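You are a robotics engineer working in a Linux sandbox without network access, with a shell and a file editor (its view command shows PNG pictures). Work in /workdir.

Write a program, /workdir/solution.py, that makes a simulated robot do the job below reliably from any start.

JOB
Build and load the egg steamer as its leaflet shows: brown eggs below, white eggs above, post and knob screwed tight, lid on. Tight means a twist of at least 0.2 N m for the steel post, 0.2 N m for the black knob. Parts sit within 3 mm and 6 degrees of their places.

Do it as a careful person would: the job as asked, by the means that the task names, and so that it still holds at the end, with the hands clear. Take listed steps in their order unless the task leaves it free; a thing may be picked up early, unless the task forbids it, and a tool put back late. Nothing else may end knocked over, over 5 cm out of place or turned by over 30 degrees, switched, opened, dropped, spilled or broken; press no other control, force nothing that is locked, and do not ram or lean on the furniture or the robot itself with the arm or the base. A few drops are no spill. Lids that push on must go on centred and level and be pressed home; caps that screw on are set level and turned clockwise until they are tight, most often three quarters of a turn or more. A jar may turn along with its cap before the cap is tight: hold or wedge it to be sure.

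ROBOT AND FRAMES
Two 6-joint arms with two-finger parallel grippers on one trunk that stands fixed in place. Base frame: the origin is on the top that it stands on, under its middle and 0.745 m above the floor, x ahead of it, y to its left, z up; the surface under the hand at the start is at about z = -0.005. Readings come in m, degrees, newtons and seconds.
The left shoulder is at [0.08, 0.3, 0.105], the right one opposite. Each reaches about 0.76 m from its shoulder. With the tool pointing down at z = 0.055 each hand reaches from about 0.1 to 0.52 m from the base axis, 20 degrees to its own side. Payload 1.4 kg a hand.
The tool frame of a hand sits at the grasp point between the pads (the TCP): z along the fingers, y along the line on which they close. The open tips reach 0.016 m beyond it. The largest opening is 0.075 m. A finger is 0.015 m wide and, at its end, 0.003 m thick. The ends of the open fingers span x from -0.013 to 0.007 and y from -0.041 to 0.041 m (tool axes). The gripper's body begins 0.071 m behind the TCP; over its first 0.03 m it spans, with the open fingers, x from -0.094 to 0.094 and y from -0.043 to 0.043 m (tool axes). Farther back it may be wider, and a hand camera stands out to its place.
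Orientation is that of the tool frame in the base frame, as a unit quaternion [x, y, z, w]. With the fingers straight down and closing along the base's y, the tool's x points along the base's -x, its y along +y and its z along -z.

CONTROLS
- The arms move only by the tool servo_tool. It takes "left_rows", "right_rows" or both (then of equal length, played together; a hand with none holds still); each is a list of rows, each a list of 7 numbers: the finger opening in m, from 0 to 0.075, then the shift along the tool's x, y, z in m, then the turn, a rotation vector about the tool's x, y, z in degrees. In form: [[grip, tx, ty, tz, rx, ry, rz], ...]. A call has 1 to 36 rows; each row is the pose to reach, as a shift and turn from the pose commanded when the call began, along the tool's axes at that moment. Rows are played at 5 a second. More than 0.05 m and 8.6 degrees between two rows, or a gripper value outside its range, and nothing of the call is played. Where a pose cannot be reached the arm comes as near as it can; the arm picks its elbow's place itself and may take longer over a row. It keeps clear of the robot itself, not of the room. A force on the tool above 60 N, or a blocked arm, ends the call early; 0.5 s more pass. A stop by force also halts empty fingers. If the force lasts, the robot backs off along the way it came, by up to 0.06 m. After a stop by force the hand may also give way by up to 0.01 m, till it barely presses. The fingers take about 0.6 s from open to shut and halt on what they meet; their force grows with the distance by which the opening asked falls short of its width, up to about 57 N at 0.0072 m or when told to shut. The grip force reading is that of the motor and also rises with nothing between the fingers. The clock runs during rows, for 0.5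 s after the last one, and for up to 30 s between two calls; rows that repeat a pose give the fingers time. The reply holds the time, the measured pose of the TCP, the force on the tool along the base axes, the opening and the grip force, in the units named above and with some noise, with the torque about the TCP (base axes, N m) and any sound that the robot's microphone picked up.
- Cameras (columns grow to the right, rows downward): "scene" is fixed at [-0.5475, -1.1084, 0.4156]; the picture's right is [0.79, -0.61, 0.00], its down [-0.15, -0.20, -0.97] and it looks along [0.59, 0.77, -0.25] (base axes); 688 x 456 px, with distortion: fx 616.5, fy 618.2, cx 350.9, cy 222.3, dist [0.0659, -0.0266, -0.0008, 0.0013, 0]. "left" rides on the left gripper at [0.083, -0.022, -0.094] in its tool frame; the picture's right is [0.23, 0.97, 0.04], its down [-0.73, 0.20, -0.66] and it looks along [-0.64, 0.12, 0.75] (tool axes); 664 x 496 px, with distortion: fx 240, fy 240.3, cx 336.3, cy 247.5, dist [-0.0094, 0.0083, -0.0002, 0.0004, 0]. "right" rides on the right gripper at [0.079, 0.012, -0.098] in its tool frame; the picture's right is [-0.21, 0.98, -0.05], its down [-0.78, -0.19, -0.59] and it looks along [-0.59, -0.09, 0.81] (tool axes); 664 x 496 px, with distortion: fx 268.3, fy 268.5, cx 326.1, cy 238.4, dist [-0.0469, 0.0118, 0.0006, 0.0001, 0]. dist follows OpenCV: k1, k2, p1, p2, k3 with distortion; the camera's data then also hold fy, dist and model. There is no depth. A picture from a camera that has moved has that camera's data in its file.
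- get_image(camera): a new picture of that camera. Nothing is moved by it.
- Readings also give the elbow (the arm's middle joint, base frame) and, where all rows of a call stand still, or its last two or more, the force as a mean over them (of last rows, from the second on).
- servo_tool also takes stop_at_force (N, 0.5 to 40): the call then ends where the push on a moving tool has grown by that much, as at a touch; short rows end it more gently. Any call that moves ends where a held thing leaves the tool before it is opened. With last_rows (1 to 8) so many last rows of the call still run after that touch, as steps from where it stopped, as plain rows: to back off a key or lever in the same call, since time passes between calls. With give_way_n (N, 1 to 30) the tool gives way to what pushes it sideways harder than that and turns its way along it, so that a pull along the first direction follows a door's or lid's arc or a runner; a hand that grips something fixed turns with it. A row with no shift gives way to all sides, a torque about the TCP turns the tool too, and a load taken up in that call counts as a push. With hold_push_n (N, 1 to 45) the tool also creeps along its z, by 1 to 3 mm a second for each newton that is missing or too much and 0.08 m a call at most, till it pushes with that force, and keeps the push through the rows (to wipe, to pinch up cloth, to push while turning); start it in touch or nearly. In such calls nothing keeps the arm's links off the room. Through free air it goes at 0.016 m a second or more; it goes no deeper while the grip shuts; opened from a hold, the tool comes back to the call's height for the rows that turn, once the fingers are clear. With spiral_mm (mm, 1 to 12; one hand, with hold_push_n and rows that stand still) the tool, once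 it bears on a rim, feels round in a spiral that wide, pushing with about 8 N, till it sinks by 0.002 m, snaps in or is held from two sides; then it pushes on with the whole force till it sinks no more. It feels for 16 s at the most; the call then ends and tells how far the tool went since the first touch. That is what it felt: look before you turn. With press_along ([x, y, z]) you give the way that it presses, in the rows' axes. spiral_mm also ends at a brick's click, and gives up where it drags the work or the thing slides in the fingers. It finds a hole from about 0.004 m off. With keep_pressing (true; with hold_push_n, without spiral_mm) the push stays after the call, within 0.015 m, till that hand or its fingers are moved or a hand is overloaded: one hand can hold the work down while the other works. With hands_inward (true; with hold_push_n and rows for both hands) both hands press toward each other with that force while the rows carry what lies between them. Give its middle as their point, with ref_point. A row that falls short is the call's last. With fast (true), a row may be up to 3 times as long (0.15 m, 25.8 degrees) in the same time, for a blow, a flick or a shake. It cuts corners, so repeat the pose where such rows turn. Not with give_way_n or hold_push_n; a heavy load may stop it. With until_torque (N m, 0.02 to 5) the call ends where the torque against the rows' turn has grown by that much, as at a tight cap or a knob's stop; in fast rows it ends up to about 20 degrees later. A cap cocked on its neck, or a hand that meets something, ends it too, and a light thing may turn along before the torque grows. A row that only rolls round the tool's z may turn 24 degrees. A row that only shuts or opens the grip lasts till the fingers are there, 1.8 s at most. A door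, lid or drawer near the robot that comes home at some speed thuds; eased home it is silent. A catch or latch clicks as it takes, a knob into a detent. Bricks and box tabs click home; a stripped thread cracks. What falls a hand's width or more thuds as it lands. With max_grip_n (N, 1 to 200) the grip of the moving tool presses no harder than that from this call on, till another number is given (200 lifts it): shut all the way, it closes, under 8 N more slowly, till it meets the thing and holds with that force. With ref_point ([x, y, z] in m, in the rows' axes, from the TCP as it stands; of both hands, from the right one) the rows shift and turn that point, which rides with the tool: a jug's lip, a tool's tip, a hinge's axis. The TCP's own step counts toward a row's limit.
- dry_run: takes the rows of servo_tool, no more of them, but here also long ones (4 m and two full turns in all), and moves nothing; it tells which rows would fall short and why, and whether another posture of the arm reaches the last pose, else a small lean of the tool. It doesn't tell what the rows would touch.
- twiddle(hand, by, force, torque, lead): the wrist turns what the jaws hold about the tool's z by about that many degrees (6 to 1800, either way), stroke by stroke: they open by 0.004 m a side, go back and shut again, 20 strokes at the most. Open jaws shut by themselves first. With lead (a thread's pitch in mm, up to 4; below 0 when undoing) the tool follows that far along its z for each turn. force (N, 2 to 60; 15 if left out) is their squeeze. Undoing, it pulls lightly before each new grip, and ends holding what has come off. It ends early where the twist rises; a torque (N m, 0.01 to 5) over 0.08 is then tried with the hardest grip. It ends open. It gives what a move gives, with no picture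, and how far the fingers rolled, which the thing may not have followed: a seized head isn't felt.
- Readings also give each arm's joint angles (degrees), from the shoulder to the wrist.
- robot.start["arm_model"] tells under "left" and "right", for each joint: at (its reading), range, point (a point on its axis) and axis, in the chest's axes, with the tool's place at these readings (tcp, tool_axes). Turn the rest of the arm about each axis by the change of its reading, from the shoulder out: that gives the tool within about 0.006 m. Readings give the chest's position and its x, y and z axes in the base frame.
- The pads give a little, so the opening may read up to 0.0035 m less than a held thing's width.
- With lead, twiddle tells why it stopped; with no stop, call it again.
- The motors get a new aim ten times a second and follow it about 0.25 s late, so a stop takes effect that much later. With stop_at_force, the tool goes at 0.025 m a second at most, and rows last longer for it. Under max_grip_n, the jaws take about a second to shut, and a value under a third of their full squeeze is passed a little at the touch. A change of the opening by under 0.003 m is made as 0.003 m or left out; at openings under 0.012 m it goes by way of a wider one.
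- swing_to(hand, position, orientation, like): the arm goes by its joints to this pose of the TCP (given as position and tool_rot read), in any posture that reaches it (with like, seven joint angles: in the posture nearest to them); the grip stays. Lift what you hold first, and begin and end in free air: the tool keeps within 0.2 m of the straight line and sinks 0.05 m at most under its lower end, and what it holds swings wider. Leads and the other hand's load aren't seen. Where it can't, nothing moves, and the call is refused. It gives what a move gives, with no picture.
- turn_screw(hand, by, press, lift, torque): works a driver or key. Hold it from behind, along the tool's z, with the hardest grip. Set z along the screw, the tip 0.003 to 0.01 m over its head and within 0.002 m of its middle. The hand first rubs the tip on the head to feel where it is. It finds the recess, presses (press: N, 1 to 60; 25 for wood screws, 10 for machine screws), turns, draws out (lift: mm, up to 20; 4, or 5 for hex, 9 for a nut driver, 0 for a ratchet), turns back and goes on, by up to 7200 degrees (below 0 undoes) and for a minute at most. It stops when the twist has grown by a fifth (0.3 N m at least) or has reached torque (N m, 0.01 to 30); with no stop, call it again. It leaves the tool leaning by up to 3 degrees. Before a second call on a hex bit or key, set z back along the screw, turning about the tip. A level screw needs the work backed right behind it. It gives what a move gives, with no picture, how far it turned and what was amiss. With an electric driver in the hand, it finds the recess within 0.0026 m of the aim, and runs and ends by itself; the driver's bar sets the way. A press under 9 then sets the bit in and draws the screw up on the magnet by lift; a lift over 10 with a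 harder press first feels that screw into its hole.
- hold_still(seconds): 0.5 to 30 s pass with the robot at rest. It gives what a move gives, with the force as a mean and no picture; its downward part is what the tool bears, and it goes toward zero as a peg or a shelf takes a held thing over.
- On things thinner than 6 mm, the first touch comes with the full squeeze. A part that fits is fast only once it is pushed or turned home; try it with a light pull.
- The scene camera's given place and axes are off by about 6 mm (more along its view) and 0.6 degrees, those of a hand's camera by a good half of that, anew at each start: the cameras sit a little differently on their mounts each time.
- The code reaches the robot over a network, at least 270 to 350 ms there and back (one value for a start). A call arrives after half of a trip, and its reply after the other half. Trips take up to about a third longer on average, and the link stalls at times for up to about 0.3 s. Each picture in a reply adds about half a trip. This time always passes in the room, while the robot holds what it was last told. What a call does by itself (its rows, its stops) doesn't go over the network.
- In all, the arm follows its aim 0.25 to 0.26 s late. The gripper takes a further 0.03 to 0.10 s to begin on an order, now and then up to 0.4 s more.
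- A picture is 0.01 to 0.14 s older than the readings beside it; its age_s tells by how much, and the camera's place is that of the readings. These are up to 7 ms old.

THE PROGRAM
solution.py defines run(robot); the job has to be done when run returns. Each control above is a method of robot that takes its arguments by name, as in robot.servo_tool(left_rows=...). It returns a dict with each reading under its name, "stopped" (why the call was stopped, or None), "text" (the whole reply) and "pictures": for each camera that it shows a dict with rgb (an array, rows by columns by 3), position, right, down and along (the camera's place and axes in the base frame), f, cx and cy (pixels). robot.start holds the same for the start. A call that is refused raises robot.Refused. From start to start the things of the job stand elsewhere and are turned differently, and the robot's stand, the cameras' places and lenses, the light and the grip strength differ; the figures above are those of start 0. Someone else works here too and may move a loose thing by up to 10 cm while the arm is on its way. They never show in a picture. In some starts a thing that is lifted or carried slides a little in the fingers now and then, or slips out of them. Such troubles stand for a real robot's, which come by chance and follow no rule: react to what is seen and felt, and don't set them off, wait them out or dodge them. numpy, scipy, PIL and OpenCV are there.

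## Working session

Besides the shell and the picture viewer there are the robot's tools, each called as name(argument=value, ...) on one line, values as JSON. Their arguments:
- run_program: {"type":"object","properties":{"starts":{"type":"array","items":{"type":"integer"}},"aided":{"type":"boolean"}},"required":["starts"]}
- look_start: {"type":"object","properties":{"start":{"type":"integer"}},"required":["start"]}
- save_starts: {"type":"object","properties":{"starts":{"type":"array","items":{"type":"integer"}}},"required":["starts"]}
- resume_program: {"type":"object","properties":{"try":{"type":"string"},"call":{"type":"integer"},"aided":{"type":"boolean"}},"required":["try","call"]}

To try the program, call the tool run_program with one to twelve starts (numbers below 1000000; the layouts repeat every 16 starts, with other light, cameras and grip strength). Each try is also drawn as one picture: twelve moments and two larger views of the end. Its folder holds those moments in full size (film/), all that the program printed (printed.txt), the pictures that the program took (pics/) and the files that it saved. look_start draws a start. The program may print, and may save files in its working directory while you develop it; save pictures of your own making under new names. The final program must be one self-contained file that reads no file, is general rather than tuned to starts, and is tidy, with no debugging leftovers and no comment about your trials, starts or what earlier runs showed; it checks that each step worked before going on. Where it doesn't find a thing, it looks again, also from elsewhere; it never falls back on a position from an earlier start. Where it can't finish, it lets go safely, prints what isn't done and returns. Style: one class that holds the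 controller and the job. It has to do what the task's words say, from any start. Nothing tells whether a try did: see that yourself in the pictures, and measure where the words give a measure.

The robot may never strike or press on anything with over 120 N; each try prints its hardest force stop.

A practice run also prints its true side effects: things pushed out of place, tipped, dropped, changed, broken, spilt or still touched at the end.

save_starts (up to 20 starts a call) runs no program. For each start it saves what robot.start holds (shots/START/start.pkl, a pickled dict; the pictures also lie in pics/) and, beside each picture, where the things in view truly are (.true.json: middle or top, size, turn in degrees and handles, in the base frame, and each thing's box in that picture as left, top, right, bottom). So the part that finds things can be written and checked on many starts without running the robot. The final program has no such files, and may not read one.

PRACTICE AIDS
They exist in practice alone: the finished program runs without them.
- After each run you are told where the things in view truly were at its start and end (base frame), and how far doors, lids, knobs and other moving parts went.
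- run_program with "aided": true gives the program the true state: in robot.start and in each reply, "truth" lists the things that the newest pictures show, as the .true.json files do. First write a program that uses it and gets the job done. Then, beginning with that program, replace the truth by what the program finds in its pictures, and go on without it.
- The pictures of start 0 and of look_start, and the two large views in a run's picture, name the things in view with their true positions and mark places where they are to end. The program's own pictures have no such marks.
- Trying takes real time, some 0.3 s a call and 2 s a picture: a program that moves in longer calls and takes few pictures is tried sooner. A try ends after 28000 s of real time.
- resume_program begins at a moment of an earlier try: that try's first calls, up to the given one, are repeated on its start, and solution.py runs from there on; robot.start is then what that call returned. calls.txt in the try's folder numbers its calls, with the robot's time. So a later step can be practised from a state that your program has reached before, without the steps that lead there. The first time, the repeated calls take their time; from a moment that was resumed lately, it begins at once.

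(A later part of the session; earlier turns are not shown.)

```bash
cd /workdir; cat src/g_plan.py
```

```text
    # ------------------------------------------------------------ keeping clear

    def set_clutter(self, heights):
        """Notes how high unknown things may stand on the table, and works out the distance to them all round."""
        self.clutter, levels = heights, 3 + 6 * np.arange(52, dtype=np.float32)
        outside, inside = gaps = np.full((2, *heights[::2, ::2].shape, len(levels)), 999, np.float32)
        for height, (gap, filled) in itertools.product(levels, zip(gaps, (False, True))):
            layer = ((heights[::2, ::2] > height) == filled).astype(np.uint8)
            across = 6 * np.minimum(cv2.distanceTransform(layer, cv2.DIST_L2, cv2.DIST_MASK_PRECISE), 999)
            np.minimum(gap, np.hypot(across[..., None], levels - height), gap)
        self.clutter_gaps = outside - inside

    def clutter_gap(self, points):
        cells = (points - np.r_[TABLE_GRID[0, 0], self.table + 3]) / 6
        return ndimage.map_coordinates(self.clutter_gaps, np.moveaxis(cells, -1, 0), order=1, mode='nearest')

    def held(self, hand):
        return next((thing for thing in self.things if thing.bearer == hand), None)

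    def body(self, hand, q, opening, load=None):
        """Centres and radii of balls that fill a hand, its load and its forearm, for each posture."""
        balls = gripper_balls(opening, self.mount[hand][:3, 3])
        if load:
            hull = carry(inverse(self.tool(hand)) @ self.where(load), HULLS[load.kind] * self.scale)
            balls = np.vstack([balls, np.c_[hull, np.ones(len(hull))]])
        _, elbow, first, second = np.moveaxis(arm_points(hand, q), 1, 0)
        motor = second - 45 * (about(Z, q[:, 0]) @ about(Y, q[:, 1:4].sum(1)))[:, :3, 0]
        arm = np.stack([motor] + [first + share * (elbow - first) for share in (0, 0.25, 0.5, 0.75, 1)], 1)
        return (np.concatenate([carry(self.tool(hand, q), balls[:, :3]), arm], 1),
                np.r_[balls[:, 3], 38, 38, 36, 36, 40, 50])

    def gap_to(self, things, points):
        gaps = np.full(points.shape[:-1], 99.)
        for thing in things:
            near = (np.abs(points - self.middle(thing)) < EXTENT[thing.kind] * self.scale + 55).all(-1)
            local = carry(inverse(self.where(thing)), points[near]) / self.scale
            gaps[near] = np.minimum(gaps[near], part_gap(thing.kind, local, filled=True) * self.scale)
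        return gaps

    def robot_gap(self, hand, q, points, waiting=True):
        """Distance to the mast, the arms' feet and pedestals, the upper arm, the other arm and the side of the work area."""
        other_q = parking(OTHER[hand], points[:, 0].mean(0)) if waiting else self.q[OTHER[hand]]
        other_tool = tool_at(OTHER[hand], other_q)
        chain = np.vstack([arm_points(OTHER[hand], other_q), carry(other_tool, np.array([[-25, 0, -40], [45, 0, -95]]))])
        rods = [(0 * Z, 20 * Z, 66), (0 * Z, 95 * Z, 40), (0 * Z, 500 * Z - 120 * X, 43), (620 * Z, 620 * Z - 150 * X, 90)]
        rods += [(top - 90 * Z, top, 54) for top in SHOULDER.values()]
        gaps = np.min([rod_gap(points, *rod) for rod in rods + list(zip(chain, chain[1:], (75, 90, 85, 85, 70)))], 0)
        shoulder, elbow = np.moveaxis(arm_points(hand, q)[:, None, :2], 2, 0)
        for end, radius in ((elbow, 42), (shoulder + Z, 56)):
            gaps[:, :-6] = np.minimum(gaps[:, :-6], rod_gap(points[:, :-6], shoulder, end, radius))
        x, y, z = np.moveaxis(points, -1, 0)
        feet = box_gap(np.abs(x - 62) - 38, np.abs(np.abs(y) - 300) - 111, z - 66) - 3
        fence = 130 + max([410] + [SIDE[hand] * self.middle(thing)[1] for thing in self.things])
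        return np.minimum(np.minimum(gaps, feet) - self.caution, fence - SIDE[hand] * y)

    def hindrance(self, hand, tool, opening):
        """The cost of how closely the robot's guard, which goes by the readings, hems in a tool pose. Dry runs tell it."""
        descent = over(tool, np.array([110, 85, 60, 30, 0]))
        wobbles = [T @ twist(way * size) for T in descent[:1:-1]
                   for size in np.diag([4, 4, 0, 3 * DEG, 3 * DEG, 3 * DEG])[[0, 1, 4, 5]] for way in (1, -1)]
        q = np.clip(self.joints(hand, np.concatenate([descent, wobbles])), JOINT_LOW, JOINT_HIGH)
        points, radii = self.body(hand, self.joints(hand, tool_at(hand, q[2:5])), opening)
        if (self.robot_gap(hand, q[2:5], points) - radii).min() > 10:
            return 0
        for known, cost in self.asked[hand]:
            if np.abs(known - q[4]).max() < DEG / 2:
                return cost
        self.make_way(hand, q[4])
        if abs(self.jaws[hand] - opening) > 1:
            self.set_jaws(hand, opening)
        aloft = np.r_[q[0, 0], parking(hand)[1:5], q[0, 5]]
        rows = self.rows(hand, [*np.linspace(self.aim[hand], aloft, 6)[1:], *np.linspace(aloft, q[0], 4)[1:], *q[1:]])
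        try:
            text = self.robot.dry_run(**{hand + '_rows': rows})['text']
        except self.robot.Refused:
            return 8
        short = np.isin(np.arange(9, 37), [int(row) for row in re.findall(r'\d+', text.split('(')[0])])
        note('ASKED', hand, tool[:3, 3], tool[:3, 2], bearing(tool[:3, 0]) / DEG, (self.robot_gap(hand, q[2:5], points) - radii).min(), ''.join('.x'[int(s)] for s in short), text[:250])
        self.asked[hand].append((q[4], np.inf if short[2:4].any() else 1.2 * short.sum()))
        return self.asked[hand][-1][1]

    def room(self, hand, q, floor):
        """How much room an open hand, its load and its arm have in each posture, also over a level floor."""
        points, radii = self.body(hand, q, 75, self.held(hand))
        others = [thing for thing in self.things if thing.bearer != hand]
        return (np.min([self.gap_to(others, points), self.clutter_gap(points), points[..., 2] - self.table - floor,
                        self.robot_gap(hand, q, points)], 0) - radii).min(1)

    def standoff(self, hand, tool, distance):
        """A posture up to this far back and up from a tool pose."""
        backs = pose(np.outer(np.linspace(distance, 0, 6), unit(Z - tool[:3, 2])))
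        q = np.clip(self.joints(hand, backs @ tool), JOINT_LOW, JOINT_HIGH)
        return q[np.argmax(np.minimum(self.room(hand, q, 0), 20) - np.arange(6))]

    def find_path(self, hand, goal):
        """A smooth path of the joints that keeps its distance from everything, or as much of it as its ends allow."""
        start, load = self.q[hand], self.held(hand)
        others = [thing for thing in self.things if thing is not load]

        def path(bows, count=44):
            s = np.linspace(0, 1, count)[:, None]
            return start + (goal - start) * s * s * (3 - 2 * s) + np.sin(np.pi * s * [1, 2, 3]) @ bows

        def rate(bows):
            q = path(bows)
            points, radii = self.body(hand, q, max(self.opening[hand], self.jaws[hand]), load)
            hard = np.min([self.gap_to(others, points), points[..., 2] - self.table,
                           self.robot_gap(hand, q, points, waiting=False)], 0)
            gaps = np.array([hard, self.clutter_gap(points), points[..., 2] - self.table - HEADROOM]) - radii
            ends = [gaps[:, [end]] - 2 + np.multiply.outer([0.25, 0.25, 0.5], np.linalg.norm(points - points[end], axis=2))
                    for end in (0, -1)]
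            wanted = np.minimum(np.min(ends, 0), 26)
            crowding = (np.maximum(wanted - gaps, 0).max(2) ** 2).sum(1) @ [1, 0.3, 0.1]
            safe = (gaps[0] > np.minimum(gaps[0, [0, -1]].min(0) - 2.5, 0.35 * wanted[0])).all()
            beyond = np.maximum(min(2, *leeway(q[[0, -1]])) - leeway(q), 0)
            length = np.linalg.norm(np.diff(points[:, [0, -5]], axis=0), axis=2).sum() + 60 * np.abs(np.diff(q, axis=0)).sum()
            return length + crowding + 30 * beyond.sum(), safe and beyond.max() < 1, crowding < 50

        lifts = [np.outer([1, skew, 0.25], [0, -lift, -lift * share, 0, 0, 0]) * DEG
                 for lift in (4, 9, 16, 28) for share in (0, 1) for skew in (-0.4, 0, 0.4)] + [np.zeros((3, 6))]
        (cost, safe, roomy), bows = min(((rate(bows), bows) for bows in lifts), key=lambda trial: trial[0][0])
        for attempt in range(500):
            if safe and (roomy or attempt > 120):
                break
            nudge = np.outer(self.random.normal(size=3), self.random.normal(size=6) * [1, 1, 1, 2, 2, 2])
            trial = bows + nudge * (self.random.random(6) < 0.5) * self.random.choice([0.7, 2, 6]) * DEG
            rating = rate(trial)
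            if rating[0] < cost:
                (cost, safe, roomy), bows = rating, trial
        note('path', attempt, cost, safe, roomy)
        if not safe:
            raise RuntimeError(f'the {hand} arm has no free way')
        q = path(bows, 200)
        moves = np.hypot(np.linalg.norm(np.diff(tool_at(hand, q)[:, :3, 3], axis=0), axis=1) / 24,
                         np.linalg.norm(np.diff(q, axis=0), axis=1) / (9 * DEG))
        marks = np.r_[0, np.cumsum(moves)]
        eased = marks[-1] * (1 - np.cos(np.linspace(0, np.pi, 4 + int(marks[-1]))[1:])) / 2
        return np.array([np.interp(eased, marks, joint) for joint in q.T]).T

    # ------------------------------------------------------------ choosing grasps

    def rate_poses(self, hand, tools, thing, T, opening, lift, slack=0):
        """How awkward tool poses are at a thing that is at pose T, with the way straight up; infinite if impossible.

        The robot's own body is taken to be smaller by the slack."""
        q = self.joints(hand, raised(tools[:, None], np.array([0, 0.4, 1]) * lift))
        room, costs = leeway(q).min(1), np.full(len(tools), np.inf)
        able = room > 1
        if not able.any():
            return costs
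        q = q[able].reshape(-1, 6)
        points, radii = self.body(hand, q, opening)
        back = np.abs(carry(inverse(self.tool(hand, q[0])), points[0])[:, 2] - 12)
        others = [other for other in self.things if other is not thing and other.bearer not in list(SIDE)]
        floor = np.minimum(points[..., 2] - self.table, self.gap_to([o for o in others if o.kind == 'rack'], points))
        own = part_gap(thing.kind, carry(inverse(T), points[::3]).reshape(-1, 3) / self.scale) * self.scale
        floor[::3] = np.minimum(floor[::3], own.reshape(-1, len(radii)) + 3 * (thing.bearer == hand))
        guard = self.robot_gap(hand, q, points)
        around = np.minimum(self.gap_to([o for o in others if o.kind != 'rack'], points), guard + slack)
        shares = np.array([(floor - radii) / np.clip(0.2 * back - 1, 0.5, 14), (around - radii) / np.minimum(7 + 0.1 * back, 18),
                           (self.clutter_gap(points) - radii) / np.minimum(7 + 0.1 * back, 18)])
        crowding = np.clip(1 - shares.reshape(3, able.sum(), -1).min(2), 0, None)
        costs[able] = np.where(crowding[:2].max(0) < 0.85, 10 * (crowding[:2] ** 2).sum(0) + 10 * np.log1p(crowding[2] ** 2)
                               + 4 * np.exp(-room[able] / 5), np.inf)
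        costs[able] += 0.01 * slack * np.maximum(10 - (guard - radii).reshape(able.sum(), -1).min(1), 0)
        for barred in self.barred[hand]:
            costs[able] += 12 * np.exp(-((q[::3] - barred) ** 2).sum(1) / (25 * DEG) ** 2)
        return costs

    def jaw_gap(self, thing, loosely=False):
        """The opening with which to close in on a thing, or just to let it loose."""
        return min(75, thing.hold.width * self.scale + thing.hold.spare - 7 * (loosely and thing.kind == 'egg'))

    def grasps(self, thing, T, slack):
        """The best grasps, as cost, hand and tool pose, for each lean of the tool.

        Close to the robot it offers more, and takes an egg off centre or with the jaws aslant."""
        grip, lying, hemmed = thing.hold, tilt(T) > 20 * DEG, slack and T[0, 3] < 200
        squared = T @ about(Z, bearing(T[2])) if grip is HOLDS[thing.kind] else pose(T[:3, 3])
        leaning = (pose(grip.points[:, None] * self.scale) @ about(Y, -LEANS) @ FINGERS_DOWN).reshape(-1, 1, 4, 4)
        yaws, found = np.r_[YAWS, YAWS + YAWS[1] / 2] if hemmed else YAWS, []
        dodges = DODGES[:1] if thing.kind != 'egg' or not hemmed else DODGES[:2] if T[0, 3] > 90 else DODGES
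        for hand, (off_centre, slant) in itertools.product(SIDE, dodges):
            tools = squared @ about(Z, yaws) @ leaning @ about(X, slant * DEG) @ pose((-off_centre, 0, -grip.depth))
            askew = np.abs(tools[..., 2, 1])
            tried = (tools[..., 2, 2] < -0.4) & (askew < (0.45 if thing.kind == 'egg' else 0.1))
            costs = np.full(tried.shape, np.inf)
            costs[tried] = self.rate_poses(hand, tools[tried], thing, T, self.jaw_gap(thing), self.hover(thing, T), slack)
            costs += 6 * askew * lying + 2 * (1 + tools[..., 2, 2]) + off_centre / 2 + abs(slant) / 4
            found += [(row[i], hand, poses[i]) for row, poses in zip(costs, tools) for i in row.argsort()[:8 if hemmed else 1]]
        return sorted((grasp for grasp in found if np.isfinite(grasp[0])), key=lambda grasp: grasp[0])

    def hover(self, thing, T):
        return thing.hold.hover * self.scale * (0.6 if thing.kind == 'post' and tilt(T) > 1 else 1)

    def placing(self, hand, thing, grasp, seat):
        """The best way, as cost and the thing's pose, to bring it to a seat with this grasp (tool in thing's frame)."""
        T = self.frame(seat.bearer) @ seat.pose
        turns = seat.turns
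        if tilt(T) > 0.3 and thing.hold is HOLDS[thing.kind]:
            turns = bearing(T[2]) - bearing(grasp[:3, 1]) + np.array([-90, 90]) * DEG
        poses, lift = T @ about(Z, turns), max(seat.lift, self.hover(thing, T))
        costs = self.rate_poses(hand, poses @ grasp, thing, T, self.jaw_gap(thing, loosely=True), lift)
        return costs.min(), poses[costs.argmin()]

    def plan(self, thing, seat, stop=None):
        """The best way to take a thing to a seat in one go, from where it is or from a stop."""
        T, slack = (self.frame(stop.bearer) @ stop.pose, 0) if stop else (self.where(thing), SLACK)
        best = SimpleNamespace(cost=np.inf, thing=thing, seat=seat)
        laid_aside = thing.kind == 'egg' and seat.bearer == 'table' and tilt(seat.pose) > 1
        thing.hold = HOLDS['egg any way round' if laid_aside else thing.kind]
        for cost, hand, tool in self.grasps(thing, T, slack):
            grasp = inverse(T) @ tool
            if cost < best.cost and (tilt(seat.pose) > 0.3 or tilt(grasp @ FINGERS_DOWN) < MOST_LEAN):
                cost += self.placing(hand, thing, grasp, seat)[0]
                if cost < best.cost and slack:
                    cost += self.hindrance(hand, tool, self.jaw_gap(thing))
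                if cost < best.cost:
                    best = SimpleNamespace(cost=cost, thing=thing, seat=seat, hand=hand, grasp=grasp, hold=thing.hold)
        return best

    def seat(self, kind, bearer, T, turns=YAWS, final=True):
        """A place for a part: its pose at scale 1 on the table or another part, and how it may be turned there."""
        return SimpleNamespace(bearer=bearer, pose=pose(T[:3, 3] * self.scale, T[:3, :3]), turns=turns, final=final,
                               lift=(25 if bearer == 'table' else HOLDS[kind].entry) * self.scale)

    def free_seats(self, thing, count):
        """Random bare places on the table where a thing can stand or lie, with their costs, the roomy ones first."""
        spots = np.c_[self.random.uniform([120, -480], [480, 480], (1500, 2)), np.full(1500, self.table + 8)]
        others = [other for other in self.things if other is not thing]
        room = np.min([self.clutter_gap(spots), *(level(spots - shoulder) - 120 for shoulder in SHOULDER.values()),
                       *(level(spots - self.middle(other)) - EXTENT[other.kind] * self.scale for other in others)], 0)
        lack = np.maximum(EXTENT[thing.kind] * self.scale + 15 - room, 0)
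        for i in itertools.islice(itertools.cycle(np.argsort(lack)[:(lack < 13).sum()]), count):
            lying = thing.kind in ('post', 'egg') and tilt(self.where(thing)) > 1 and self.random.random() < 0.7
            T = about(Z, self.random.choice(YAWS)) @ self.random.choice(rest_poses(thing.kind, lying))
            yield lack[i] / 3, self.seat(thing.kind, 'table', pose(spots[i] * [1, 1, 0] / self.scale) @ T, final=False)

    def stops(self, thing, seat):
        """Places, with their costs, where a thing may wait for a new grasp. An egg does best aslant in its own hole."""
        if thing.kind == 'egg' and seat.bearer != 'table':
            for slant, heading in itertools.product((35, 50, 65, 85), YAWS):
                T = pose(seat.pose[:3, 3] / self.scale) @ about(Z, heading) @ about(Y, slant * DEG)
                if T[:2, 2] @ unit(T[:2, 3]) > -0.6:
                    yield 1 + slant / 40, self.seat('egg', seat.bearer, T, final=False)
        for cost, stop in self.free_seats(thing, 250):
            yield cost + (16 if thing.kind == 'egg' else 4), stop

    @staticmethod
    def better(plan, leg, onward):
        """A plan, or a first leg if that costs less together with what follows it."""
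        leg.cost += onward
        return leg if leg.cost < plan.cost else plan

    def least_cost(self, thing):
        """What the easiest grasp of a thing costs, wherever it is to go."""
        least, T = np.inf, self.where(thing)
        for name in [thing.kind] + ['egg any way round'] * bool(thing.kind == 'egg' and tilt(T) > 1):
            thing.hold = HOLDS[name]
            for cost, hand, tool in self.grasps(thing, T, SLACK):
                if cost < least:
                    least = min(least, cost + self.hindrance(hand, tool, self.jaw_gap(thing)))
        return least

    def plan_relay(self, plan):
        """The first leg of a way to a plan's seat with a stop between, if that beats the plan."""
        best, least = plan, self.least_cost(plan.thing)
        for tried, (onward, stop) in enumerate(self.stops(plan.thing, plan.seat)):
            if best.cost <= least + max(onward, 3 + 0.04 * tried):
                break
            onward += self.plan(plan.thing, plan.seat, stop).cost
            if least + onward < best.cost:
                best = self.better(best, self.plan(plan.thing, stop), onward)
        return best

    def plan_detour(self, plan):
        """The first leg of the best way round an awkward plan: by a stop, or by moving a loose part out of the way."""
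        best, T = self.plan_relay(plan), self.where(plan.thing)
        loose = [other for other in self.things if other.bearer == 'table' and other not in (plan.thing, self.base)]
        for other in sorted(loose, key=lambda other: apart(self.where(other), T) - EXTENT[other.kind])[:3]:
            if best.cost < 16:
                break
            self.things.remove(other)
            onward = 12 + self.plan_relay(self.plan(plan.thing, plan.seat)).cost
            self.things.append(other)
            for cost, stop in self.free_seats(other, 30):
                if onward + cost < best.cost and apart(stop.pose, T) > 250:
                    best = self.better(best, self.plan(other, stop), onward + cost)
        return best

    def choose(self, things, seats):
        """Shares the seats out among the things and gives the plan to begin with."""
        if things[0].bearer != 'table':
            things, seats = things[:1], [min(seats, key=lambda seat: apart(seat.pose, things[0].pose))]
        plans = [[self.plan(thing, seat) for seat in seats] for thing in things]
        pairs = zip(*linear_sum_assignment([[min(plan.cost, 40) for plan in row] for row in plans]))
        plan = min((plans[i][j] for i, j in pairs), key=lambda plan: plan.cost)
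        return plan if plan.cost < 5 else self.plan_detour(plan)

    def plan_stroke(self, thing, height):
        """The hand, first grasp and span of the best clockwise stroke on a screw that is gripped at this height."""
        T, strokes = self.where(thing), [(np.inf, None, None, 0)]
        for hand, lean in itertools.product(SIDE, (0, 8, -8, 16, -16, 28, -28, 42)):
            grasps = pose(Z * height) @ about(Z, -YAWS) @ about(Y, -lean * DEG) @ FINGERS_DOWN @ pose(-10 * Z)
            costs = self.rate_poses(hand, T @ grasps, thing, T, self.jaw_gap(thing), 22) + abs(lean) / 12
            wrist = self.joints(hand, T @ grasps)[:, 5]
            for first, count in itertools.product(range(len(YAWS)), range(5, 16, 2)):
                run = (first + np.arange(count)) % len(YAWS)
                if np.abs(np.diff(wrist[run])).max() < 1:
                    strokes.append((costs[run].max() + 30 / count, hand, grasps[first], YAWS[count - 1]))
        return min(strokes, key=lambda stroke: stroke[0])[1:]
```

```bash
cd /workdir; cat src/h_handle.py
```

```text
    # ------------------------------------------------------------ looking round

    def tour(self):
        """Pictures the table with both hands, and finds on the way how their cameras sit and how they tint things."""
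        views = []
        for hand in SIDE:
            for *figures, self.jaws[hand] in SURVEY:
                self.travel(hand, posture(hand, *figures))
                views.append(self.view(hand))
            self.park(hand)
            own = views[-len(SURVEY):]
            self.sight_fingers([view for view in own if view.opening > 70])
            self.sight_fingers([view for view in own if view.opening < 5])
            self.casts[hand] = self.casts[hand] * colour_cast(own)
            for view in own:
                view.free, view.cast = gripper_mask(view, self.lens_mount(hand), view.opening), self.casts[hand]
        return views

    def survey(self):
        views = self.tour()
        self.base = self.base or self.find_base(views)
        if not self.base:
            for spot in np.array(SEARCH_SPOTS, float):
                self.base = self.base or self.find_base(self.look_about(spot, 120, 2))
            raise RuntimeError('the steamer base did not show at first sight')
        self.seek_missing(views)
        heights = self.map_clutter(views)
        views.clear()
        self.set_clutter(heights)
        for name, count in KIT.items():
            while len(self.named(name)) < count and self.search(name, SEARCH_SPOTS):
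                pass

    def vantage(self, spot, radius, earlier, low):
        """Pictures the area about a spot from where a hand sees it well, and otherwise than earlier views did."""
        area, options = spot + np.vstack([ring(radius * share, 0, 8)[:, :3] for share in (0.3, 1)]), []
        for hand in SIDE:
            inward, lens = -SIDE[hand] * bearing(spot - SHOULDER[hand]) / DEG, self.first_views[hand]
            figures = self.random.uniform([inward - 40, 170, 70, -90, -15], [inward + 40, 520, 270, 90, 70], (1500, 5))
            q = posture(hand, *figures.T)
            q = q[leeway(q) > 4]
            cameras, lens.free = self.tool(hand, q) @ self.lens_mount(hand), gripper_mask(lens, self.lens_mount(hand), 75)
            seen, sights = carry(inverse(cameras), area), cameras[:, :3, 3] - spot
            clear = np.all([rod_gap(top - 30 * Z, cameras[:, None, :3, 3], area, 55) > 0 for top in SHOULDER.values()], 0)
            merits = (in_picture(lens, project(lens, seen)) & (seen[..., 2] > 20) & clear).mean(1) ** 2
            merits *= (self.room(hand, q, 30 if low else HEADROOM) > 26) / (np.linalg.norm(sights, axis=1) + 60)
            merits *= level(unit(sights)) ** (2 * low) * (0.1 if self.held(hand) else 1) * (np.abs(q[:, 0]) < 105 * DEG)
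            for view in earlier:
                merits *= np.minimum(0.1 + np.linalg.norm(unit(sights) - unit(view.given[:3, 3] - spot), axis=1), 0.8)
            options.append((merits.max(), hand, q[merits.argmax()]))
        merit, hand, q = max(options, key=lambda option: option[0])
        if merit > 0:
            self.jaws[hand] = 0 if self.held(hand) else 75
            self.travel(hand, q)
        return self.view(hand)

    def look_about(self, spot, radius, count, low=False):
        views = []
        for _ in range(count):
            views.append(self.vantage(spot, radius, views, low))
        return views

    def search(self, name, spots):
        """Looks for one more part of this name about each spot in turn, and harder where it was last seen."""
        for spot in np.array(spots, float):
            likely = tuple(spot) not in SEARCH_SPOTS
            views, area = self.look_about(spot, 120, 2 + likely), grid_about(spot[0] + [-190, 190], spot[1] + [-190, 190])
            self.map_edges(views)
            for thing in self.seek(views, name, 1, area, leniency=0.1 * (likely and name.endswith('egg'))):
                under = level(TABLE_GRID - self.middle(thing)[:2]) < EXTENT[thing.kind] * self.scale + 12
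                self.set_clutter(np.where(under, np.minimum(self.clutter, 19 * (thing.kind == 'egg')), self.clutter))
                return thing
        return None

    def relocate(self, thing, keep=False):
        """Looks for a thing that is not where it was. If it shows nowhere near, it is forgotten or kept as an obstacle."""
        note('RELOCATE', thing.name, self.middle(thing), thing.doubts)
        if thing.bearer != 'table' and self.recheck(thing):
            thing.doubts += 1
            return
        self.things.remove(thing)
        self.search_spots = [self.middle(thing) * [1, 1, 0]] + SEARCH_SPOTS
        found = self.search(thing.name, self.search_spots[:1])
        if found:
            found.doubts = thing.doubts + (apart(self.where(found), self.where(thing)) < 10)
        elif keep:
            thing.doubts += 1
            self.things.append(thing)

    def sight(self, view, thing):
        """Updates a thing, which may have slid, from a picture. Tells if it is there, or None if that doesn't show."""
        root = thing
        while not isinstance(root.bearer, str):
            root = root.bearer
        rolls, lying = root.kind == 'egg' and root.bearer != 'table', tilt(root.pose) > 0.3
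        freedom = spread((4, 0.8, 4), 0.5 if rolls else 4) if root.bearer in SIDE else resting_spread(root.kind, lying, 4, 2)
        before, best, top, verdict = self.snapshot(), None, SUPPORT[thing.kind] - 0.1 * rolls, False
        for slide, handicap in ((0.3, 0), (2.5, 0.04), (8, 0.1), (9, 0.13)):
            self.loosen(root.key, freedom * (slide / 4) ** 2 + spread(0, 25 * (rolls and slide > 5)))
            fit = self.measure(view, thing, widely=slide > 8)
            if fit is None or fit.share < 0.5 or fit.support - handicap > SUPPORT[thing.kind] - 0.2:
                verdict = None
            if fit is None or fit.share < (0.15 if thing is self.base else 0.25):
                break
            note(' sight', thing.name, slide, fit.support, fit.share, fit.strain)
            if fit.support - handicap > top and fit.strain < 25:
                best, top = (fit, self.snapshot()), fit.support - handicap
            stays = fit.support > 0.5 if rolls else root is not thing and EXTENT[thing.kind] < 50
            if top > (0.88 if root.bearer == 'table' else 0.8) or (slide > 1 and stays):
                break
            if slide > 5 and not rolls and (best or fit.share < 0.5):
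                break
        self.value, self.covariance = best[1] if best else before
        if best:
            best[0].accept()
        return True if best else verdict

    def look(self, hand, *things):
        self.latest = self.view(hand)
        return [self.sight(self.latest, thing) for thing in things]

    def steamer(self):
        """The large parts of the steamer as far as it is built."""
        return [self.base] + self.seated('glass collar') + self.seated('egg rack')

    def rethink(self, views, thing, guesses):
        """Puts a thing at that guess of pose and covariance which the pictures bear out best, favouring the first."""
        merits = []
        for T, covariance in guesses:
            before = self.snapshot()
            self.put(thing, thing.bearer, T, covariance)
            merit = self.follow(views, thing, finely=True) + 0.05 * (not merits)
            merits.append(merit - (tilt(inverse(T) @ self.where(thing)) > 30 * DEG))
            self.value, self.covariance = before
        note('rethink', thing.name, np.array(merits))
        self.put(thing, thing.bearer, *guesses[np.argmax(merits)])
        return self.follow(views, thing)

    def find_steamer(self, lost=False):
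        """Finds how the steamer is turned and, if it is lost, where it has gone. Gives the pictures taken."""
        T = self.where(self.base)
        views = self.look_about(self.middle(self.base), 120 if lost else 95, 2 + lost)
        if lost:
            self.map_edges(views)
            spots = grid_about(T[0, 3] + [-150, 150], T[1, 3] + [-150, 150])
            cells = peaks(self.score_table(views, 'base', False, spots)[0], 5)
            places = [T] + [pose((*spots[cell], self.table), T[:3, :3]) for cell in cells]
            self.rethink(views, self.base, [(place, resting_spread('base', False)) for place in places])
        turned = self.where(self.base) @ about(Z, self.handle_turn(views, self.base))
        self.put(self.base, 'table', turned, resting_spread('base', False, 2))
        self.follow(views, self.base)
        return views

    def find_stance(self, views, egg):
        """Finds whether an egg stands or lies, and where its tip points."""
        upright = pose(self.where(egg)[:3, 3])
        tipped = upright @ about(Z, np.arange(0, 360, 40) * DEG)[:, None] @ about(Y, np.arange(30, 180, 22) * DEG)
        return self.rethink(views, egg, [(upright, resting_spread('egg', egg.bearer != 'table')),
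                                         *((T, resting_spread('egg', True, tipping=5)) for T in tipped.reshape(-1, 4, 4))])

    def recheck(self, thing):
        """Finds the steamer anew and looks from several sides at a part that should be on it. Tells if it is."""
        views = self.find_steamer(lost=True) + self.look_about(self.middle(thing), EXTENT[thing.kind], 2, low=True)
        if thing.kind == 'egg':
            support, thing.studied = self.find_stance(views, thing), True
        else:
            guesses = [(self.where(thing) @ rest, spread(1.5, 3)) for rest in rest_poses(thing.kind, False)]
            support = self.rethink(views, thing, guesses)
        note('RECHECK', thing.name, support, show_view(self, views[0]), show_view(self, views[-1]))
        return support > SUPPORT[thing.kind] - 0.1

    def study(self, thing):
        """Looks at an egg that doesn't stand from several sides, to tell its tip from its blunt end."""
        if thing.kind == 'egg' and tilt(self.where(thing)) > 12 * DEG and not thing.studied:
            self.find_stance(self.look_about(self.middle(thing), 30, 3), thing)
            thing.studied = True

    # ------------------------------------------------------------ handling

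    def inspect(self, hand, thing, close):
        """Looks at a thing and its neighbours and finds those again that have gone. Tells if all was in place."""
        near = [other for other in self.things if other.bearer == 'table' and other not in (thing, self.base)
                and not other.doubts and apart(self.where(other), self.where(thing)) < 220]
        shown = self.look(hand, thing, *near)
        if close and not thing.doubts and thing.bearer == 'table':
            shown[0] = bool(shown[0])
        gone = [other for other, there in zip([thing] + near, shown) if there is False]
        for other in gone:
            self.relocate(other, keep=other is not thing)
        return not gone

    def grips(self, hand, thing):
        return self.opening[hand] > 0.2 * thing.hold.width

    def pick(self, plan):
        """Closes in on a thing, looking on the way, and lifts it. Tells if it is in the hand."""
        hand, thing, planned = plan.hand, plan.thing, self.where(plan.thing)
        grip = thing.hold = plan.hold
        hover, views = self.hover(thing, planned), []
        note('PICK', thing.name, hand, plan.cost, 'lean', tilt(plan.grasp @ FINGERS_DOWN) / DEG, 'RELAY' * (plan.seat.bearer == 'table'))
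        self.jaws[hand] = self.jaw_gap(thing)
        for rise in (70, 0):
            self.travel(hand, self.standoff(hand, over(self.where(thing) @ plan.grasp, hover), rise))
            if not self.inspect(hand, thing, close=not rise):
                return False
            views.append(self.latest)
            if thing.kind == 'egg' and thing.bearer == 'table' and not rise and not thing.studied:
                self.find_stance(views, thing)
                thing.pose = thing.pose @ about(Z, untwist(inverse(self.where(thing)) @ planned)[5])
            if apart(self.where(thing), planned) > 6 or tilt(inverse(planned) @ self.where(thing)) > 10 * DEG:
                return False
        self.settle(hand, over(self.where(thing) @ plan.grasp, hover), 2.5)
        self.glide(hand, over(self.where(thing) @ plan.grasp, 20))
        self.settle(hand, over(self.where(thing) @ plan.grasp, 6), 1)
        if self.look(hand, thing)[0] is not False or thing.doubts:
            self.approach(hand, self.where(thing) @ plan.grasp)
            self.shut(hand, grip.force)
        note('gripped', self.opening[hand], grip.width * self.scale, self.reading[hand + '_grip_force'])
        tool, T = self.tool(hand), self.where(thing)
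        if not self.grips(hand, thing) or abs(self.opening[hand] - grip.width * self.scale) > grip.leeway:
            self.set_jaws(hand, self.jaw_gap(thing))
            self.barred[hand].append(self.q[hand])
            self.glide(hand, over(tool, hover))
            self.relocate(thing)
            return False
        origin = inverse(self.frame(thing.bearer)) @ T
        plan.origin = self.seat(thing.kind, thing.bearer, pose(origin[:3, 3] / self.scale, origin[:3, :3]), final=False)
        off_centre = carry(inverse(tool) @ T @ plan.grasp, grip.depth * Z)[1]
        give = spread((0.7, 0.3, 0.7), 0.3 if thing.kind == 'egg' else 1.5)
        self.put(thing, hand, pose(-off_centre * tool[:3, 1]) @ T, give, 8 * Z)
        thing.weight = grip.weight * self.scale ** 3
        self.lift(hand, thing, hover, aside=plan.origin.bearer == 'table' and EXTENT[thing.kind] > 50)
        self.look(hand, thing)
        return True

    def lift(self, hand, thing, height, aside):
        """Lifts a thing that was just gripped. It may first be drawn aside, out from under whatever overhangs its rim."""
        tool, others = self.tool(hand), [other for other in self.things if other is not thing]
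        shifts = np.vstack([0 * Z] + [ring(radius, 0, 16)[:, :3] for radius in (6, 12, 20) if aside])
        hulls = carry(raised(self.where(thing), np.linspace(3, height + 20, 8)), HULLS[thing.kind] * self.scale)
        points = hulls.reshape(-1, 3) + shifts[:, None]
        merits = np.minimum(self.gap_to(others, points).min(1), 9) + 0.3 * np.minimum(self.clutter_gap(points).min(1), 5)
        shift = shifts[np.argmax(merits - 0.2 * level(shifts))]
        if shift.any():
            note('DRAWN ASIDE', thing.name, shift, merits[0], merits.max())
            self.glide(hand, pose(shift + 4 * Z) @ tool, step=4)
        goal = pose(shift) @ over(tool, height)
        self.glide(hand, goal)
        if thing.hold.weight > HEAVY:
            self.weigh(hand, goal)

    def grasp_on(self, thing):
        """The tool's pose in the frame of the thing that it holds."""
        return inverse(self.where(thing)) @ self.tool(thing.bearer)

    def has_slid(self, plan):
        now, planned = inverse(self.grasp_on(plan.thing)), inverse(plan.grasp)
        return tilt(plan.grasp @ now) > 8 * DEG or np.linalg.norm(carry(now - planned, plan.thing.hold.points.mean(0))) > 8

    def tool_for(self, plan, height):
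        """The tool pose that holds a plan's thing at this height over its seat."""
        if not self.grips(plan.hand, plan.thing) or self.has_slid(plan):
            raise RuntimeError(f'the {plan.thing.name} has slipped')
        return raised(self.frame(plan.seat.bearer) @ plan.pose, height) @ self.grasp_on(plan.thing)

    def nearest_stop(self, plan):
        """The best stop that a held thing can be taken to as it is held, or else the place that it came from."""
        stops = [(30, plan.origin), *itertools.islice(self.stops(plan.thing, plan.seat), 300)]
        grasp = self.grasp_on(plan.thing)
        return min(stops, key=lambda stop: stop[0] + self.placing(plan.hand, plan.thing, grasp, stop[1])[0])[1]

    def bring_over(self, plan, retry=True):
        """Carries a thing over its seat or, if it has slid so that it can't go there, over a stop."""
        hand, thing = plan.hand, plan.thing
        cost, T = self.placing(hand, thing, self.grasp_on(thing), plan.seat)
        if not np.isfinite(cost) and not self.has_slid(plan):
            cost, T = self.placing(hand, thing, plan.grasp, plan.seat)
        if not np.isfinite(cost):
            plan.seat = self.nearest_stop(plan)
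            cost, T = self.placing(hand, thing, self.grasp_on(thing), plan.seat)
        plan.grasp, plan.pose = self.grasp_on(thing), inverse(self.frame(plan.seat.bearer)) @ T
        self.travel(hand, self.joints(hand, self.tool_for(plan, plan.seat.lift)))
        shown = self.look(hand, thing, *self.steamer(), *(self.seated('white egg') or self.seated('brown egg')))[1:]
        if retry and plan.seat.bearer != 'table' and False in shown and True not in shown:
            note('LOST STEAMER')
            self.find_steamer(lost=True)
            self.bring_over(plan, retry=False)

    def lower(self, plan, height):
        """Brings a thing down to a height just over its seat and lines it up there by sight."""
        heavy = plan.thing.hold.weight > HEAVY
        self.glide(plan.hand, self.tool_for(plan, min(height + 16 + 12 * heavy, plan.seat.lift)))
        if heavy:
            self.settle(plan.hand, self.tool_for(plan, height + 22), 1.5)
            self.glide(plan.hand, self.tool_for(plan, height + 12))
        self.settle(plan.hand, self.tool_for(plan, height + 1), 1)
        self.look(plan.hand, plan.thing, *self.steamer())
        self.settle(plan.hand, self.tool_for(plan, height))

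    def release(self, plan):
        hand, thing, T = plan.hand, plan.thing, self.where(plan.thing)
        self.put(thing, plan.seat.bearer, T, spread(1.5, 2))
        self.let_go(hand, self.jaw_gap(thing, loosely=True))
        self.glide(hand, over(self.tool(hand), self.hover(thing, T)))

    def set_down(self, plan):
        """Stands or lays a thing on a bare seat."""
        self.lower(plan, 5)
        self.approach(plan.hand, self.tool_for(plan, -1.5))
        self.release(plan)

    def next_plan(self, name, seats):
        loose = [thing for thing in self.named(name) if not thing.seat]
        loose = [thing for thing in loose if thing.bearer != 'table'] or loose or [self.search(name, self.search_spots)]
        if not loose[0]:
            raise RuntimeError(f'no {name} is to be seen')
        for thing in loose:
            self.study(thing)
        plan = self.choose(loose, seats)
        if not np.isfinite(plan.cost):
            self.forget_mishaps()
            self.relocate(plan.thing, keep=True)
            raise RuntimeError(f'neither hand can take the {name}')
        return plan

    def fetch(self, name, seats):
        """Brings a part of this name over one of the seats, with a stop for a new grasp if need be."""
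        for _ in range(12):
            if not any(map(self.held, SIDE)):
                self.errand = self.next_plan(name, seats)
                if not self.pick(self.errand):
                    continue
            self.bring_over(self.errand)
            if self.errand.seat.final:
                return self.errand
            self.put_aside(self.errand)
        raise RuntimeError(f'the {name} could not be picked up')

    def put_aside(self, plan):
        self.set_down(plan)
        self.put(plan.thing, plan.seat.bearer, self.frame(plan.seat.bearer) @ plan.pose,
                 resting_spread(plan.thing.kind, tilt(plan.pose) > 0.3))
        plan.thing.studied = False

    def thread_on(self, plan, top, depth=4):
        """Pecks a part onto a stud or rim whose top it meets this high over its seat. Gives the shift at which it sinks in.

        The pecks spiral out, farthest along the camera's line of sight, of which the pictures tell least."""
        self.lower(plan, top + 3)
        sight = unit((self.where(plan.thing) - self.camera(self.latest))[:3, 3]) * [1, 1, 0]
        lead, heights = np.zeros(3), []
        for peck in range(36):
            spot = 0.45 * np.sqrt(max(0, peck - 1)) * turn(Z * 2.4 * peck)[:, 0]
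            spot += sight * (spot @ sight - 0.6 * (peck > 0))
            miss = self.approach(plan.hand, pose(spot + lead) @ self.tool_for(plan, top - depth))
            heights.append(miss[2])
            if miss[2] < max(depth, np.median(heights)) - depth / 2:
                note('PECKS', plan.thing.name, peck + 1)
                return pose(spot)
            lead = np.clip(lead - 0.6 * (miss + lead), -2.5, 2.5) * [1, 1, 0]
        self.glide(plan.hand, self.tool_for(plan, plan.seat.lift))
        self.find_steamer(lost=True)
        raise RuntimeError(f'the {plan.thing.name} does not go on')
```

```bash
cd /workdir; cat src/i_job.py
```

```text
    # ------------------------------------------------------------ the steps of the leaflet

    def seated(self, name):
        return sorted((thing for thing in self.named(name) if thing.seat), key=lambda thing: self.where(thing)[2, 3])

    def check_seat(self, plan, shift, degrees):
        """Looks whether a thing that was let go sits this near to its seat."""
        thing, seat = plan.thing, self.frame(plan.seat.bearer) @ plan.pose
        T = pose((*seat[:2, 3], self.where(thing)[2, 3]), self.where(thing)[:3, :3])
        self.put(thing, thing.bearer, T, spread((0.5, 0.5, 1.5), 2))
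        shown = self.look(plan.hand, *self.steamer(), thing)[-1] or self.recheck(thing)
        off = inverse(self.frame(plan.seat.bearer) @ plan.pose) @ self.where(thing)
        note('SEAT', thing.name, shown, off[:3, 3], tilt(off) / DEG)
        if not shown or np.linalg.norm(off[:3, 3]) > shift or tilt(off) > degrees * DEG:
            raise RuntimeError(f'the {thing.name} does not sit in its place')
        thing.seat = plan.seat
        self.pin(thing)

    def pin(self, thing):
        """Notes that a seated thing is at its seat, within the play that it has there."""
        seat = self.frame(thing.bearer) @ thing.seat.pose
        heading = bearing((inverse(seat) @ self.where(thing))[:3, 0])
        self.put(thing, thing.bearer, seat @ about(Z, heading), spread((0.3, 0.3, 0.5), (0.2, 0.2, 3)))

    def fit_rack(self, tier):
        lower = self.seated('egg rack')
        heading = bearing((inverse(self.where(self.base)) @ self.where(lower[0]))[:3, 0]) if lower else 30 * DEG
        turns = heading + np.arange(0, 360, 120 if lower else 60) * DEG
        plan = self.fetch('egg rack', [self.seat('rack', self.base, pose(Z * SEAT_HEIGHTS[tier]), turns)])
        shift = self.thread_on(plan, (STUD + 14.5) * self.scale)
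        self.glide(plan.hand, shift @ self.tool_for(plan, -2), step=5)
        self.release(plan)
        self.check_seat(plan, 2.5, 2.5)

    def start_screw(self, name):
        kind = name.split()[-1]
        plan = self.fetch(name, [self.seat(kind, self.base, pose(Z * SEAT_HEIGHTS[kind]))])
        shift = self.thread_on(plan, STUD * self.scale)
        self.glide(plan.hand, shift @ self.tool_for(plan, 1), step=3)
        note('ONSTUD', (inverse(self.where(self.base) @ plan.pose) @ self.where(plan.thing))[:3, 3])
        self.release(plan)
        self.check_seat(plan, 8, 4)

    def roll(self, hand, tool, axis, start, end, push=0):
        """Swings the tool clockwise about a plumb axis from one angle to another. Gives the torque against it."""
        angles = np.linspace(start, end, 3 + int(abs(end - start) / (13 * DEG)))[1:]
        self.trace(hand, self.joints(hand, swung(tool, axis, -angles)), push)
        return self.reading[hand + '_ft_torque'][2]

    def spin(self, hand, tool, axis, span, limit):
        """Takes a screw lightly and turns it briskly, so that the loaded steamer is handled as briefly as can be.

        Gives how far it ran under the torque limit, and lets go if that is the whole span."""
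        path = self.joints(hand, swung(tool, axis, -np.linspace(0, span, 2 + int(span / (18 * DEG)))))
        aims = [self.aim[hand]] + self.aims(hand, path[1:], 8) + self.aims(hand, path[-2:])[1:] * 2
        aims = np.clip(aims, JOINT_LOW, JOINT_HIGH)
        *rows, last = self.rows(hand, aims)
        rows, self.aim[hand] = [[0, *row[1:]] for row in rows] + [last], aims[-1]
        if not cut_short(self.command('servo_tool', **{hand + '_rows': rows}, fast=True, max_grip_n=20, until_torque=limit)):
            return span
        self.rest(hand)
        return np.clip(-untwist(self.tool(hand) @ inverse(tool))[5], 0, span - 5 * DEG)

    def screw(self, thing, height, snug):
        """Turns a screw stroke by stroke till it is tight or takes no more torque. Gives the torque reached."""
        hand, grasp, span = self.plan_stroke(thing, height * self.scale)
        if hand is None:
            raise RuntimeError(f'neither hand can turn the {thing.name}')
        note('STROKE', hand, span / DEG, tilt(grasp @ FINGERS_DOWN) / DEG)
        self.jaws[hand] = self.jaw_gap(thing)
        self.travel(hand, self.joints(hand, raised(self.where(thing) @ grasp, 22)))
        self.look(hand, *self.steamer())
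        tool, axis, marks = self.where(thing) @ grasp, self.where(thing)[:3, 3], np.linspace(0, span / 2, 6)
        self.settle(hand, raised(tool, 6), 1.5)
        idle = np.mean([self.roll(hand, raised(tool, 4), axis, *ends) for ends in zip(marks, marks[1:])])
        note('IDLE', idle)
        angle, turns, limit, torques = marks[-1], 0, 0.075, []
        while turns < 14:
            turns += span / (360 * DEG)
            self.roll(hand, raised(tool, 4), axis, angle, 0)
            brisk = thing.kind == 'knob' and turns < 9 and not snug
            self.settle(hand, tool, 1.7 if brisk else 1)
            angle, done = 0, False
            if brisk:
                note('at', t := time.time())
                angle = self.spin(hand, tool, axis, span, limit)
                note('SPIN', angle / DEG, time.time() - t, self.tool(hand)[:3, 3] - tool[:3, 3], screw_truth(self, thing))
                if angle == span:
                    continue
                snug, limit = True, limit + 0.03
            self.shut(hand)
            if self.opening[hand] < 12:
                raise RuntimeError(f'the {thing.name} is not between the fingers')
            note('SHUT', self.opening[hand], self.reading[hand + '_grip_force'], self.tool(hand)[:3, 3] - tool[:3, 3])
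            while angle < span - DEG and not done:
                start, angle = angle, min(span, angle + (5 if snug else 21) * DEG)
                push = min(18 + 4 * len(torques), 46) if snug else 12
                torques.append(self.roll(hand, tool, axis, start, angle, push) - idle)
                note('ROLL', angle / DEG, torques[-1], self.reading[hand + '_contact_force'], screw_truth(self, thing))
                snug = max(torques[-3:]) > 0.1
                torques = torques if snug else []
                done = sum(np.greater(torques, 1.5 * TIGHT)) > 1 or len(torques) > 13
            self.let_go(hand, self.jaw_gap(thing))
            if done:
                self.glide(hand, raised(self.tool(hand), 22))
                return sorted(torques)[-2]
        raise RuntimeError(f'the {thing.name} turns without getting tight')

    def tighten(self, name, *heights):
        """Screws a part home, gripping it at each of these heights till one gives ample torque."""
        thing, torque = self.seated(name)[0], 0
        for height in heights:
            if torque < 1.5 * TIGHT:
                torque = max(torque, self.screw(thing, height, torque > 0))
        note('TIGHT', name, torque)
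        if torque < 1.15 * TIGHT:
            raise RuntimeError(f'the {name} took only {torque:.2f} N m')

    def find_holes(self):
        """Finds how the base and the top rack are turned, since they may have gone round with a screw."""
        rack = self.seated('egg rack')[-1]
        for lost in (False, True):
            views = self.find_steamer(lost) + self.look_about(self.middle(rack), 70, 2)
            guesses = [(self.where(rack) @ rest, spread(0.3, (0.2, 0.2, 5))) for rest in rest_poses('rack', False)]
            if self.rethink(views, rack, guesses) > SUPPORT['rack']:
                return
        raise RuntimeError("the rack's holes are not to be seen")

    def load_egg(self, name):
        rack = self.seated('egg rack')[-1]
        holes = [pose(HOLE_CIRCLE * turn(Z * third)[:, 0] + Z * SEAT_HEIGHTS['egg']) for third in np.arange(3) * 120 * DEG]
        seats = [seat for seat in (self.seat('egg', rack, hole) for hole in holes)
                 if all(apart(seat.pose, egg.seat.pose) > 20 for egg in self.seated(name))]
        plan = self.fetch(name, seats)
        self.set_down(plan)
        self.check_seat(plan, 5, 15)

    def level_eggs(self, name, degrees):
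        """Looks at the top rack's eggs from the sides and sets those anew that lean more than this."""
        rack = self.seated('egg rack')[-1]
        for allowed in np.geomspace(degrees, 5.5, 5):
            while len(self.seated(name)) < KIT[name]:
                self.load_egg(name)
            eggs, views = self.seated(name), self.look_about(self.middle(rack) + 18 * Z, 55, 4, low=True)
            for egg in eggs:
                self.put(egg, rack, self.where(egg), spread(0.7, (8, 8, 0.1)))
            sightings = np.sum([[bool(self.sight(view, thing)) for thing in [rack] + eggs] for view in views], 0)
            for egg in itertools.compress(eggs, sightings[1:] < 2):
                self.find_stance(views, egg)
            note('LEAN', sightings, *['%.1f/%s' % (tilt(self.where(egg)) / DEG, (true_of(self, egg) or '--')[1]) for egg in eggs], show_view(self, views[0]))
            leaning = [egg for egg in eggs if tilt(self.where(egg)) > allowed * DEG]
            if not leaning:
                return
            for egg in leaning:
                egg.seat, egg.studied = None, True
        raise RuntimeError(f'a {name} keeps leaning')

    def fit_glass(self, name):
        kind = name.split()[-1]
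        bearer = (self.seated('glass collar') or [self.base])[0]
        plan = self.fetch(name, [self.seat(kind, bearer, pose(Z * SEAT_HEIGHTS[kind]))])
        self.thread_on(plan, SKIRT * self.scale, 7)
        self.release(plan)
        self.check_seat(plan, 2.5, 1.5)

    # ------------------------------------------------------------ the job

    def free_hand(self, hand, keep):
        """Lifts what a hand holds and, unless it is kept, sets it aside. Else looks for what it has lost, and draws it back."""
        thing = self.held(hand)
        if thing:
            seat, T = self.errand.seat, self.where(thing)
            place = self.frame(seat.bearer) @ seat.pose
            if self.grips(hand, thing):
                if apart(T, place) < 40:
                    self.glide(hand, raised(self.tool(hand), max(0, place[2, 3] + seat.lift - T[2, 3])))
                if not keep:
                    self.errand.seat = self.nearest_stop(self.errand)
                    self.bring_over(self.errand)
                    self.put_aside(self.errand)
                return
            if apart(T, place) < 20:
                self.put(thing, seat.bearer, place, spread(2, 3))
            else:
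                self.put(thing, 'table', pose((*T[:2, 3], self.table)), resting_spread(thing.kind, False))
        if not self.parked(hand):
            self.let_go(hand, min(75, self.opening[hand] + 12))
            self.lead(hand, self.standoff(hand, self.tool(hand), 50))
        if thing:
            self.relocate(thing)

    def steps(self):
        return [('finding the parts', self.survey),
                ('the lower rack', self.fit_rack, 'lower rack'),
                ('setting the post on its stud', self.start_screw, 'steel post'),
                ('tightening the post', self.tighten, 'steel post', 34, 2),
                ("finding the lower rack's holes", self.find_holes),
                *[('a brown egg', self.load_egg, 'brown egg')] * 3,
                ('standing the brown eggs upright', self.level_eggs, 'brown egg', 2.6),
                ('the collar', self.fit_glass, 'glass collar'),
                ('the upper rack', self.fit_rack, 'upper rack'),
                ('setting the knob on the post', self.start_screw, 'black knob'),
                ('tightening the knob', self.tighten, 'black knob', 12, 7),
                ("finding the upper rack's holes", self.find_holes),
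                *[('a white egg', self.load_egg, 'white egg')] * 3,
                ('standing the white eggs upright', self.level_eggs, 'white egg', 3.1),
                ('the lid', self.fit_glass, 'glass lid')]

    def attempt(self, step, *arguments):
        """Tries a step till it works, freeing the hands after each mishap. Tells if it did."""
        self.forget_mishaps()
        for mishaps in range(ATTEMPTS):
            try:
                for hand in SIDE if mishaps else ():
                    self.free_hand(hand, keep=mishaps % 3)
                step(*arguments)
                return True
            except (RuntimeError, ValueError, self.robot.Refused) as trouble:
                note('TROUBLE', trouble, '' if isinstance(trouble, RuntimeError) else traceback.format_exc())
                print(f'Trouble: {trouble}')
        return False

    def stand_clear(self):
        for hand in SIDE:
            self.free_hand(hand, keep=False)
        for hand in SIDE:
            self.park(hand)

    def work(self):
        left = list(itertools.dropwhile(lambda step: self.attempt(*step[1:]), self.steps()))
        if not self.attempt(self.stand_clear):
            left.append(('drawing the hands back',))
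        print('Not done: ' + ', '.join(step[0] for step in left) if left else 'The steamer is built and loaded.')
```

```bash
cd /workdir; ls runs/059_start520; grep -v -E '^(ASKED|EXTRA|EGGS)' runs/059_start520/notes.txt | grep -v -E 'ASKED|EXTRA|EGGS' | awk '{print substr($0,1,200)}' | grep -n -E 'STEP|PICK|TROUBLE|gripped|RELOC' | head -60; cat runs/059_start520/printed.txt | tail -30 | cut -c1-250
```

```text
calls.txt
film
film.png
job_01_c42_t124.4.pkl
job_02_c70_t172.0.pkl
job_03_c132_t284.9.pkl
job_04_c263_t535.0.pkl
job_05_c272_t561.3.pkl
job_06_c327_t709.0.pkl
job_07_c394_t866.7.pkl
notes.txt
ov
pics
printed.txt
solution.py
st
1:2 STEP finding the parts 2.90 17:06:35 MB 143 cpu 1.43
62:42 STEP the lower rack 124.40 17:10:44 MB 320 cpu 60.14
63:42 PICK egg rack right 0.04 lean 8.00 
106:53 gripped 20.70 20.08 26.00
148:70 STEP setting the post on its stud 172.00 17:11:34 MB 320 cpu 63.35
149:72 PICK steel post right 4.32 lean 90.00 RELAY
184:83 gripped 16.30 17.07 48.00
213:99 PICK steel post right 0.29 lean 64.00 
247:110 gripped 16.50 17.06 46.50
303:132 STEP tightening the post 284.90 17:13:24 MB 320 cpu 71.52
433:263 STEP finding the lower rack's holes 535.00 17:17:58 MB 320 cpu 73.34
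440:272 STEP a brown egg 561.30 17:18:21 MB 320 cpu 77.96
453:293 PICK brown egg right 0.07 lean 8.00 
479:306 gripped 40.90 41.79 15.00
523:327 STEP a brown egg 709.00 17:20:45 MB 320 cpu 109.16
524:327 PICK brown egg left 2.97 lean 90.00 
549:339 gripped 41.40 41.77 16.00
601:364 PICK brown egg right 0.33 lean 16.00 
640:379 gripped 41.40 41.79 15.80
683:394 STEP a brown egg 866.70 17:23:13 MB 320 cpu 127.99
685:401 PICK brown egg left 16.92 lean 111.74 RELAY
705:413 gripped 49.50 48.20 14.80
712:418 TROUBLE the left hand was stopped: stopped in row 7 (left hand): the held thing left the tool; the commanded pose is now the measured one 
714:421 RELOCATE brown egg [222.57 408.17  -2.09] 0
791:516 TROUBLE no brown egg is to be seen 
855:601 TROUBLE no brown egg is to be seen 
919:685 TROUBLE no brown egg is to be seen 
972:769 TROUBLE no brown egg is to be seen 
1045:852 TROUBLE no brown egg is to be seen 
1113:942 TROUBLE no brown egg is to be seen 
1143:984 PICK brown egg right 23.85 lean 34.00 
1152:986 RELOCATE brown egg [ 236.54 -607.5    13.67] 0
1228:1071 TROUBLE no brown egg is to be seen 
1294:1154 PICK brown egg right 13.46 lean 40.00 
1303:1156 RELOCATE brown egg [  96.1  -572.47   14.91] 0
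1368:1237 TROUBLE no brown egg is to be seen 
Trouble: the left hand was stopped: stopped in row 7 (left hand): the held thing left the tool; the commanded pose is now the measured one
Trouble: no brown egg is to be seen
Trouble: no brown egg is to be seen
Trouble: no brown egg is to be seen
Trouble: no brown egg is to be seen
Trouble: no brown egg is to be seen
Trouble: no brown egg is to be seen
Trouble: no brown egg is to be seen
Trouble: no brown egg is to be seen
FAILED a brown egg
```

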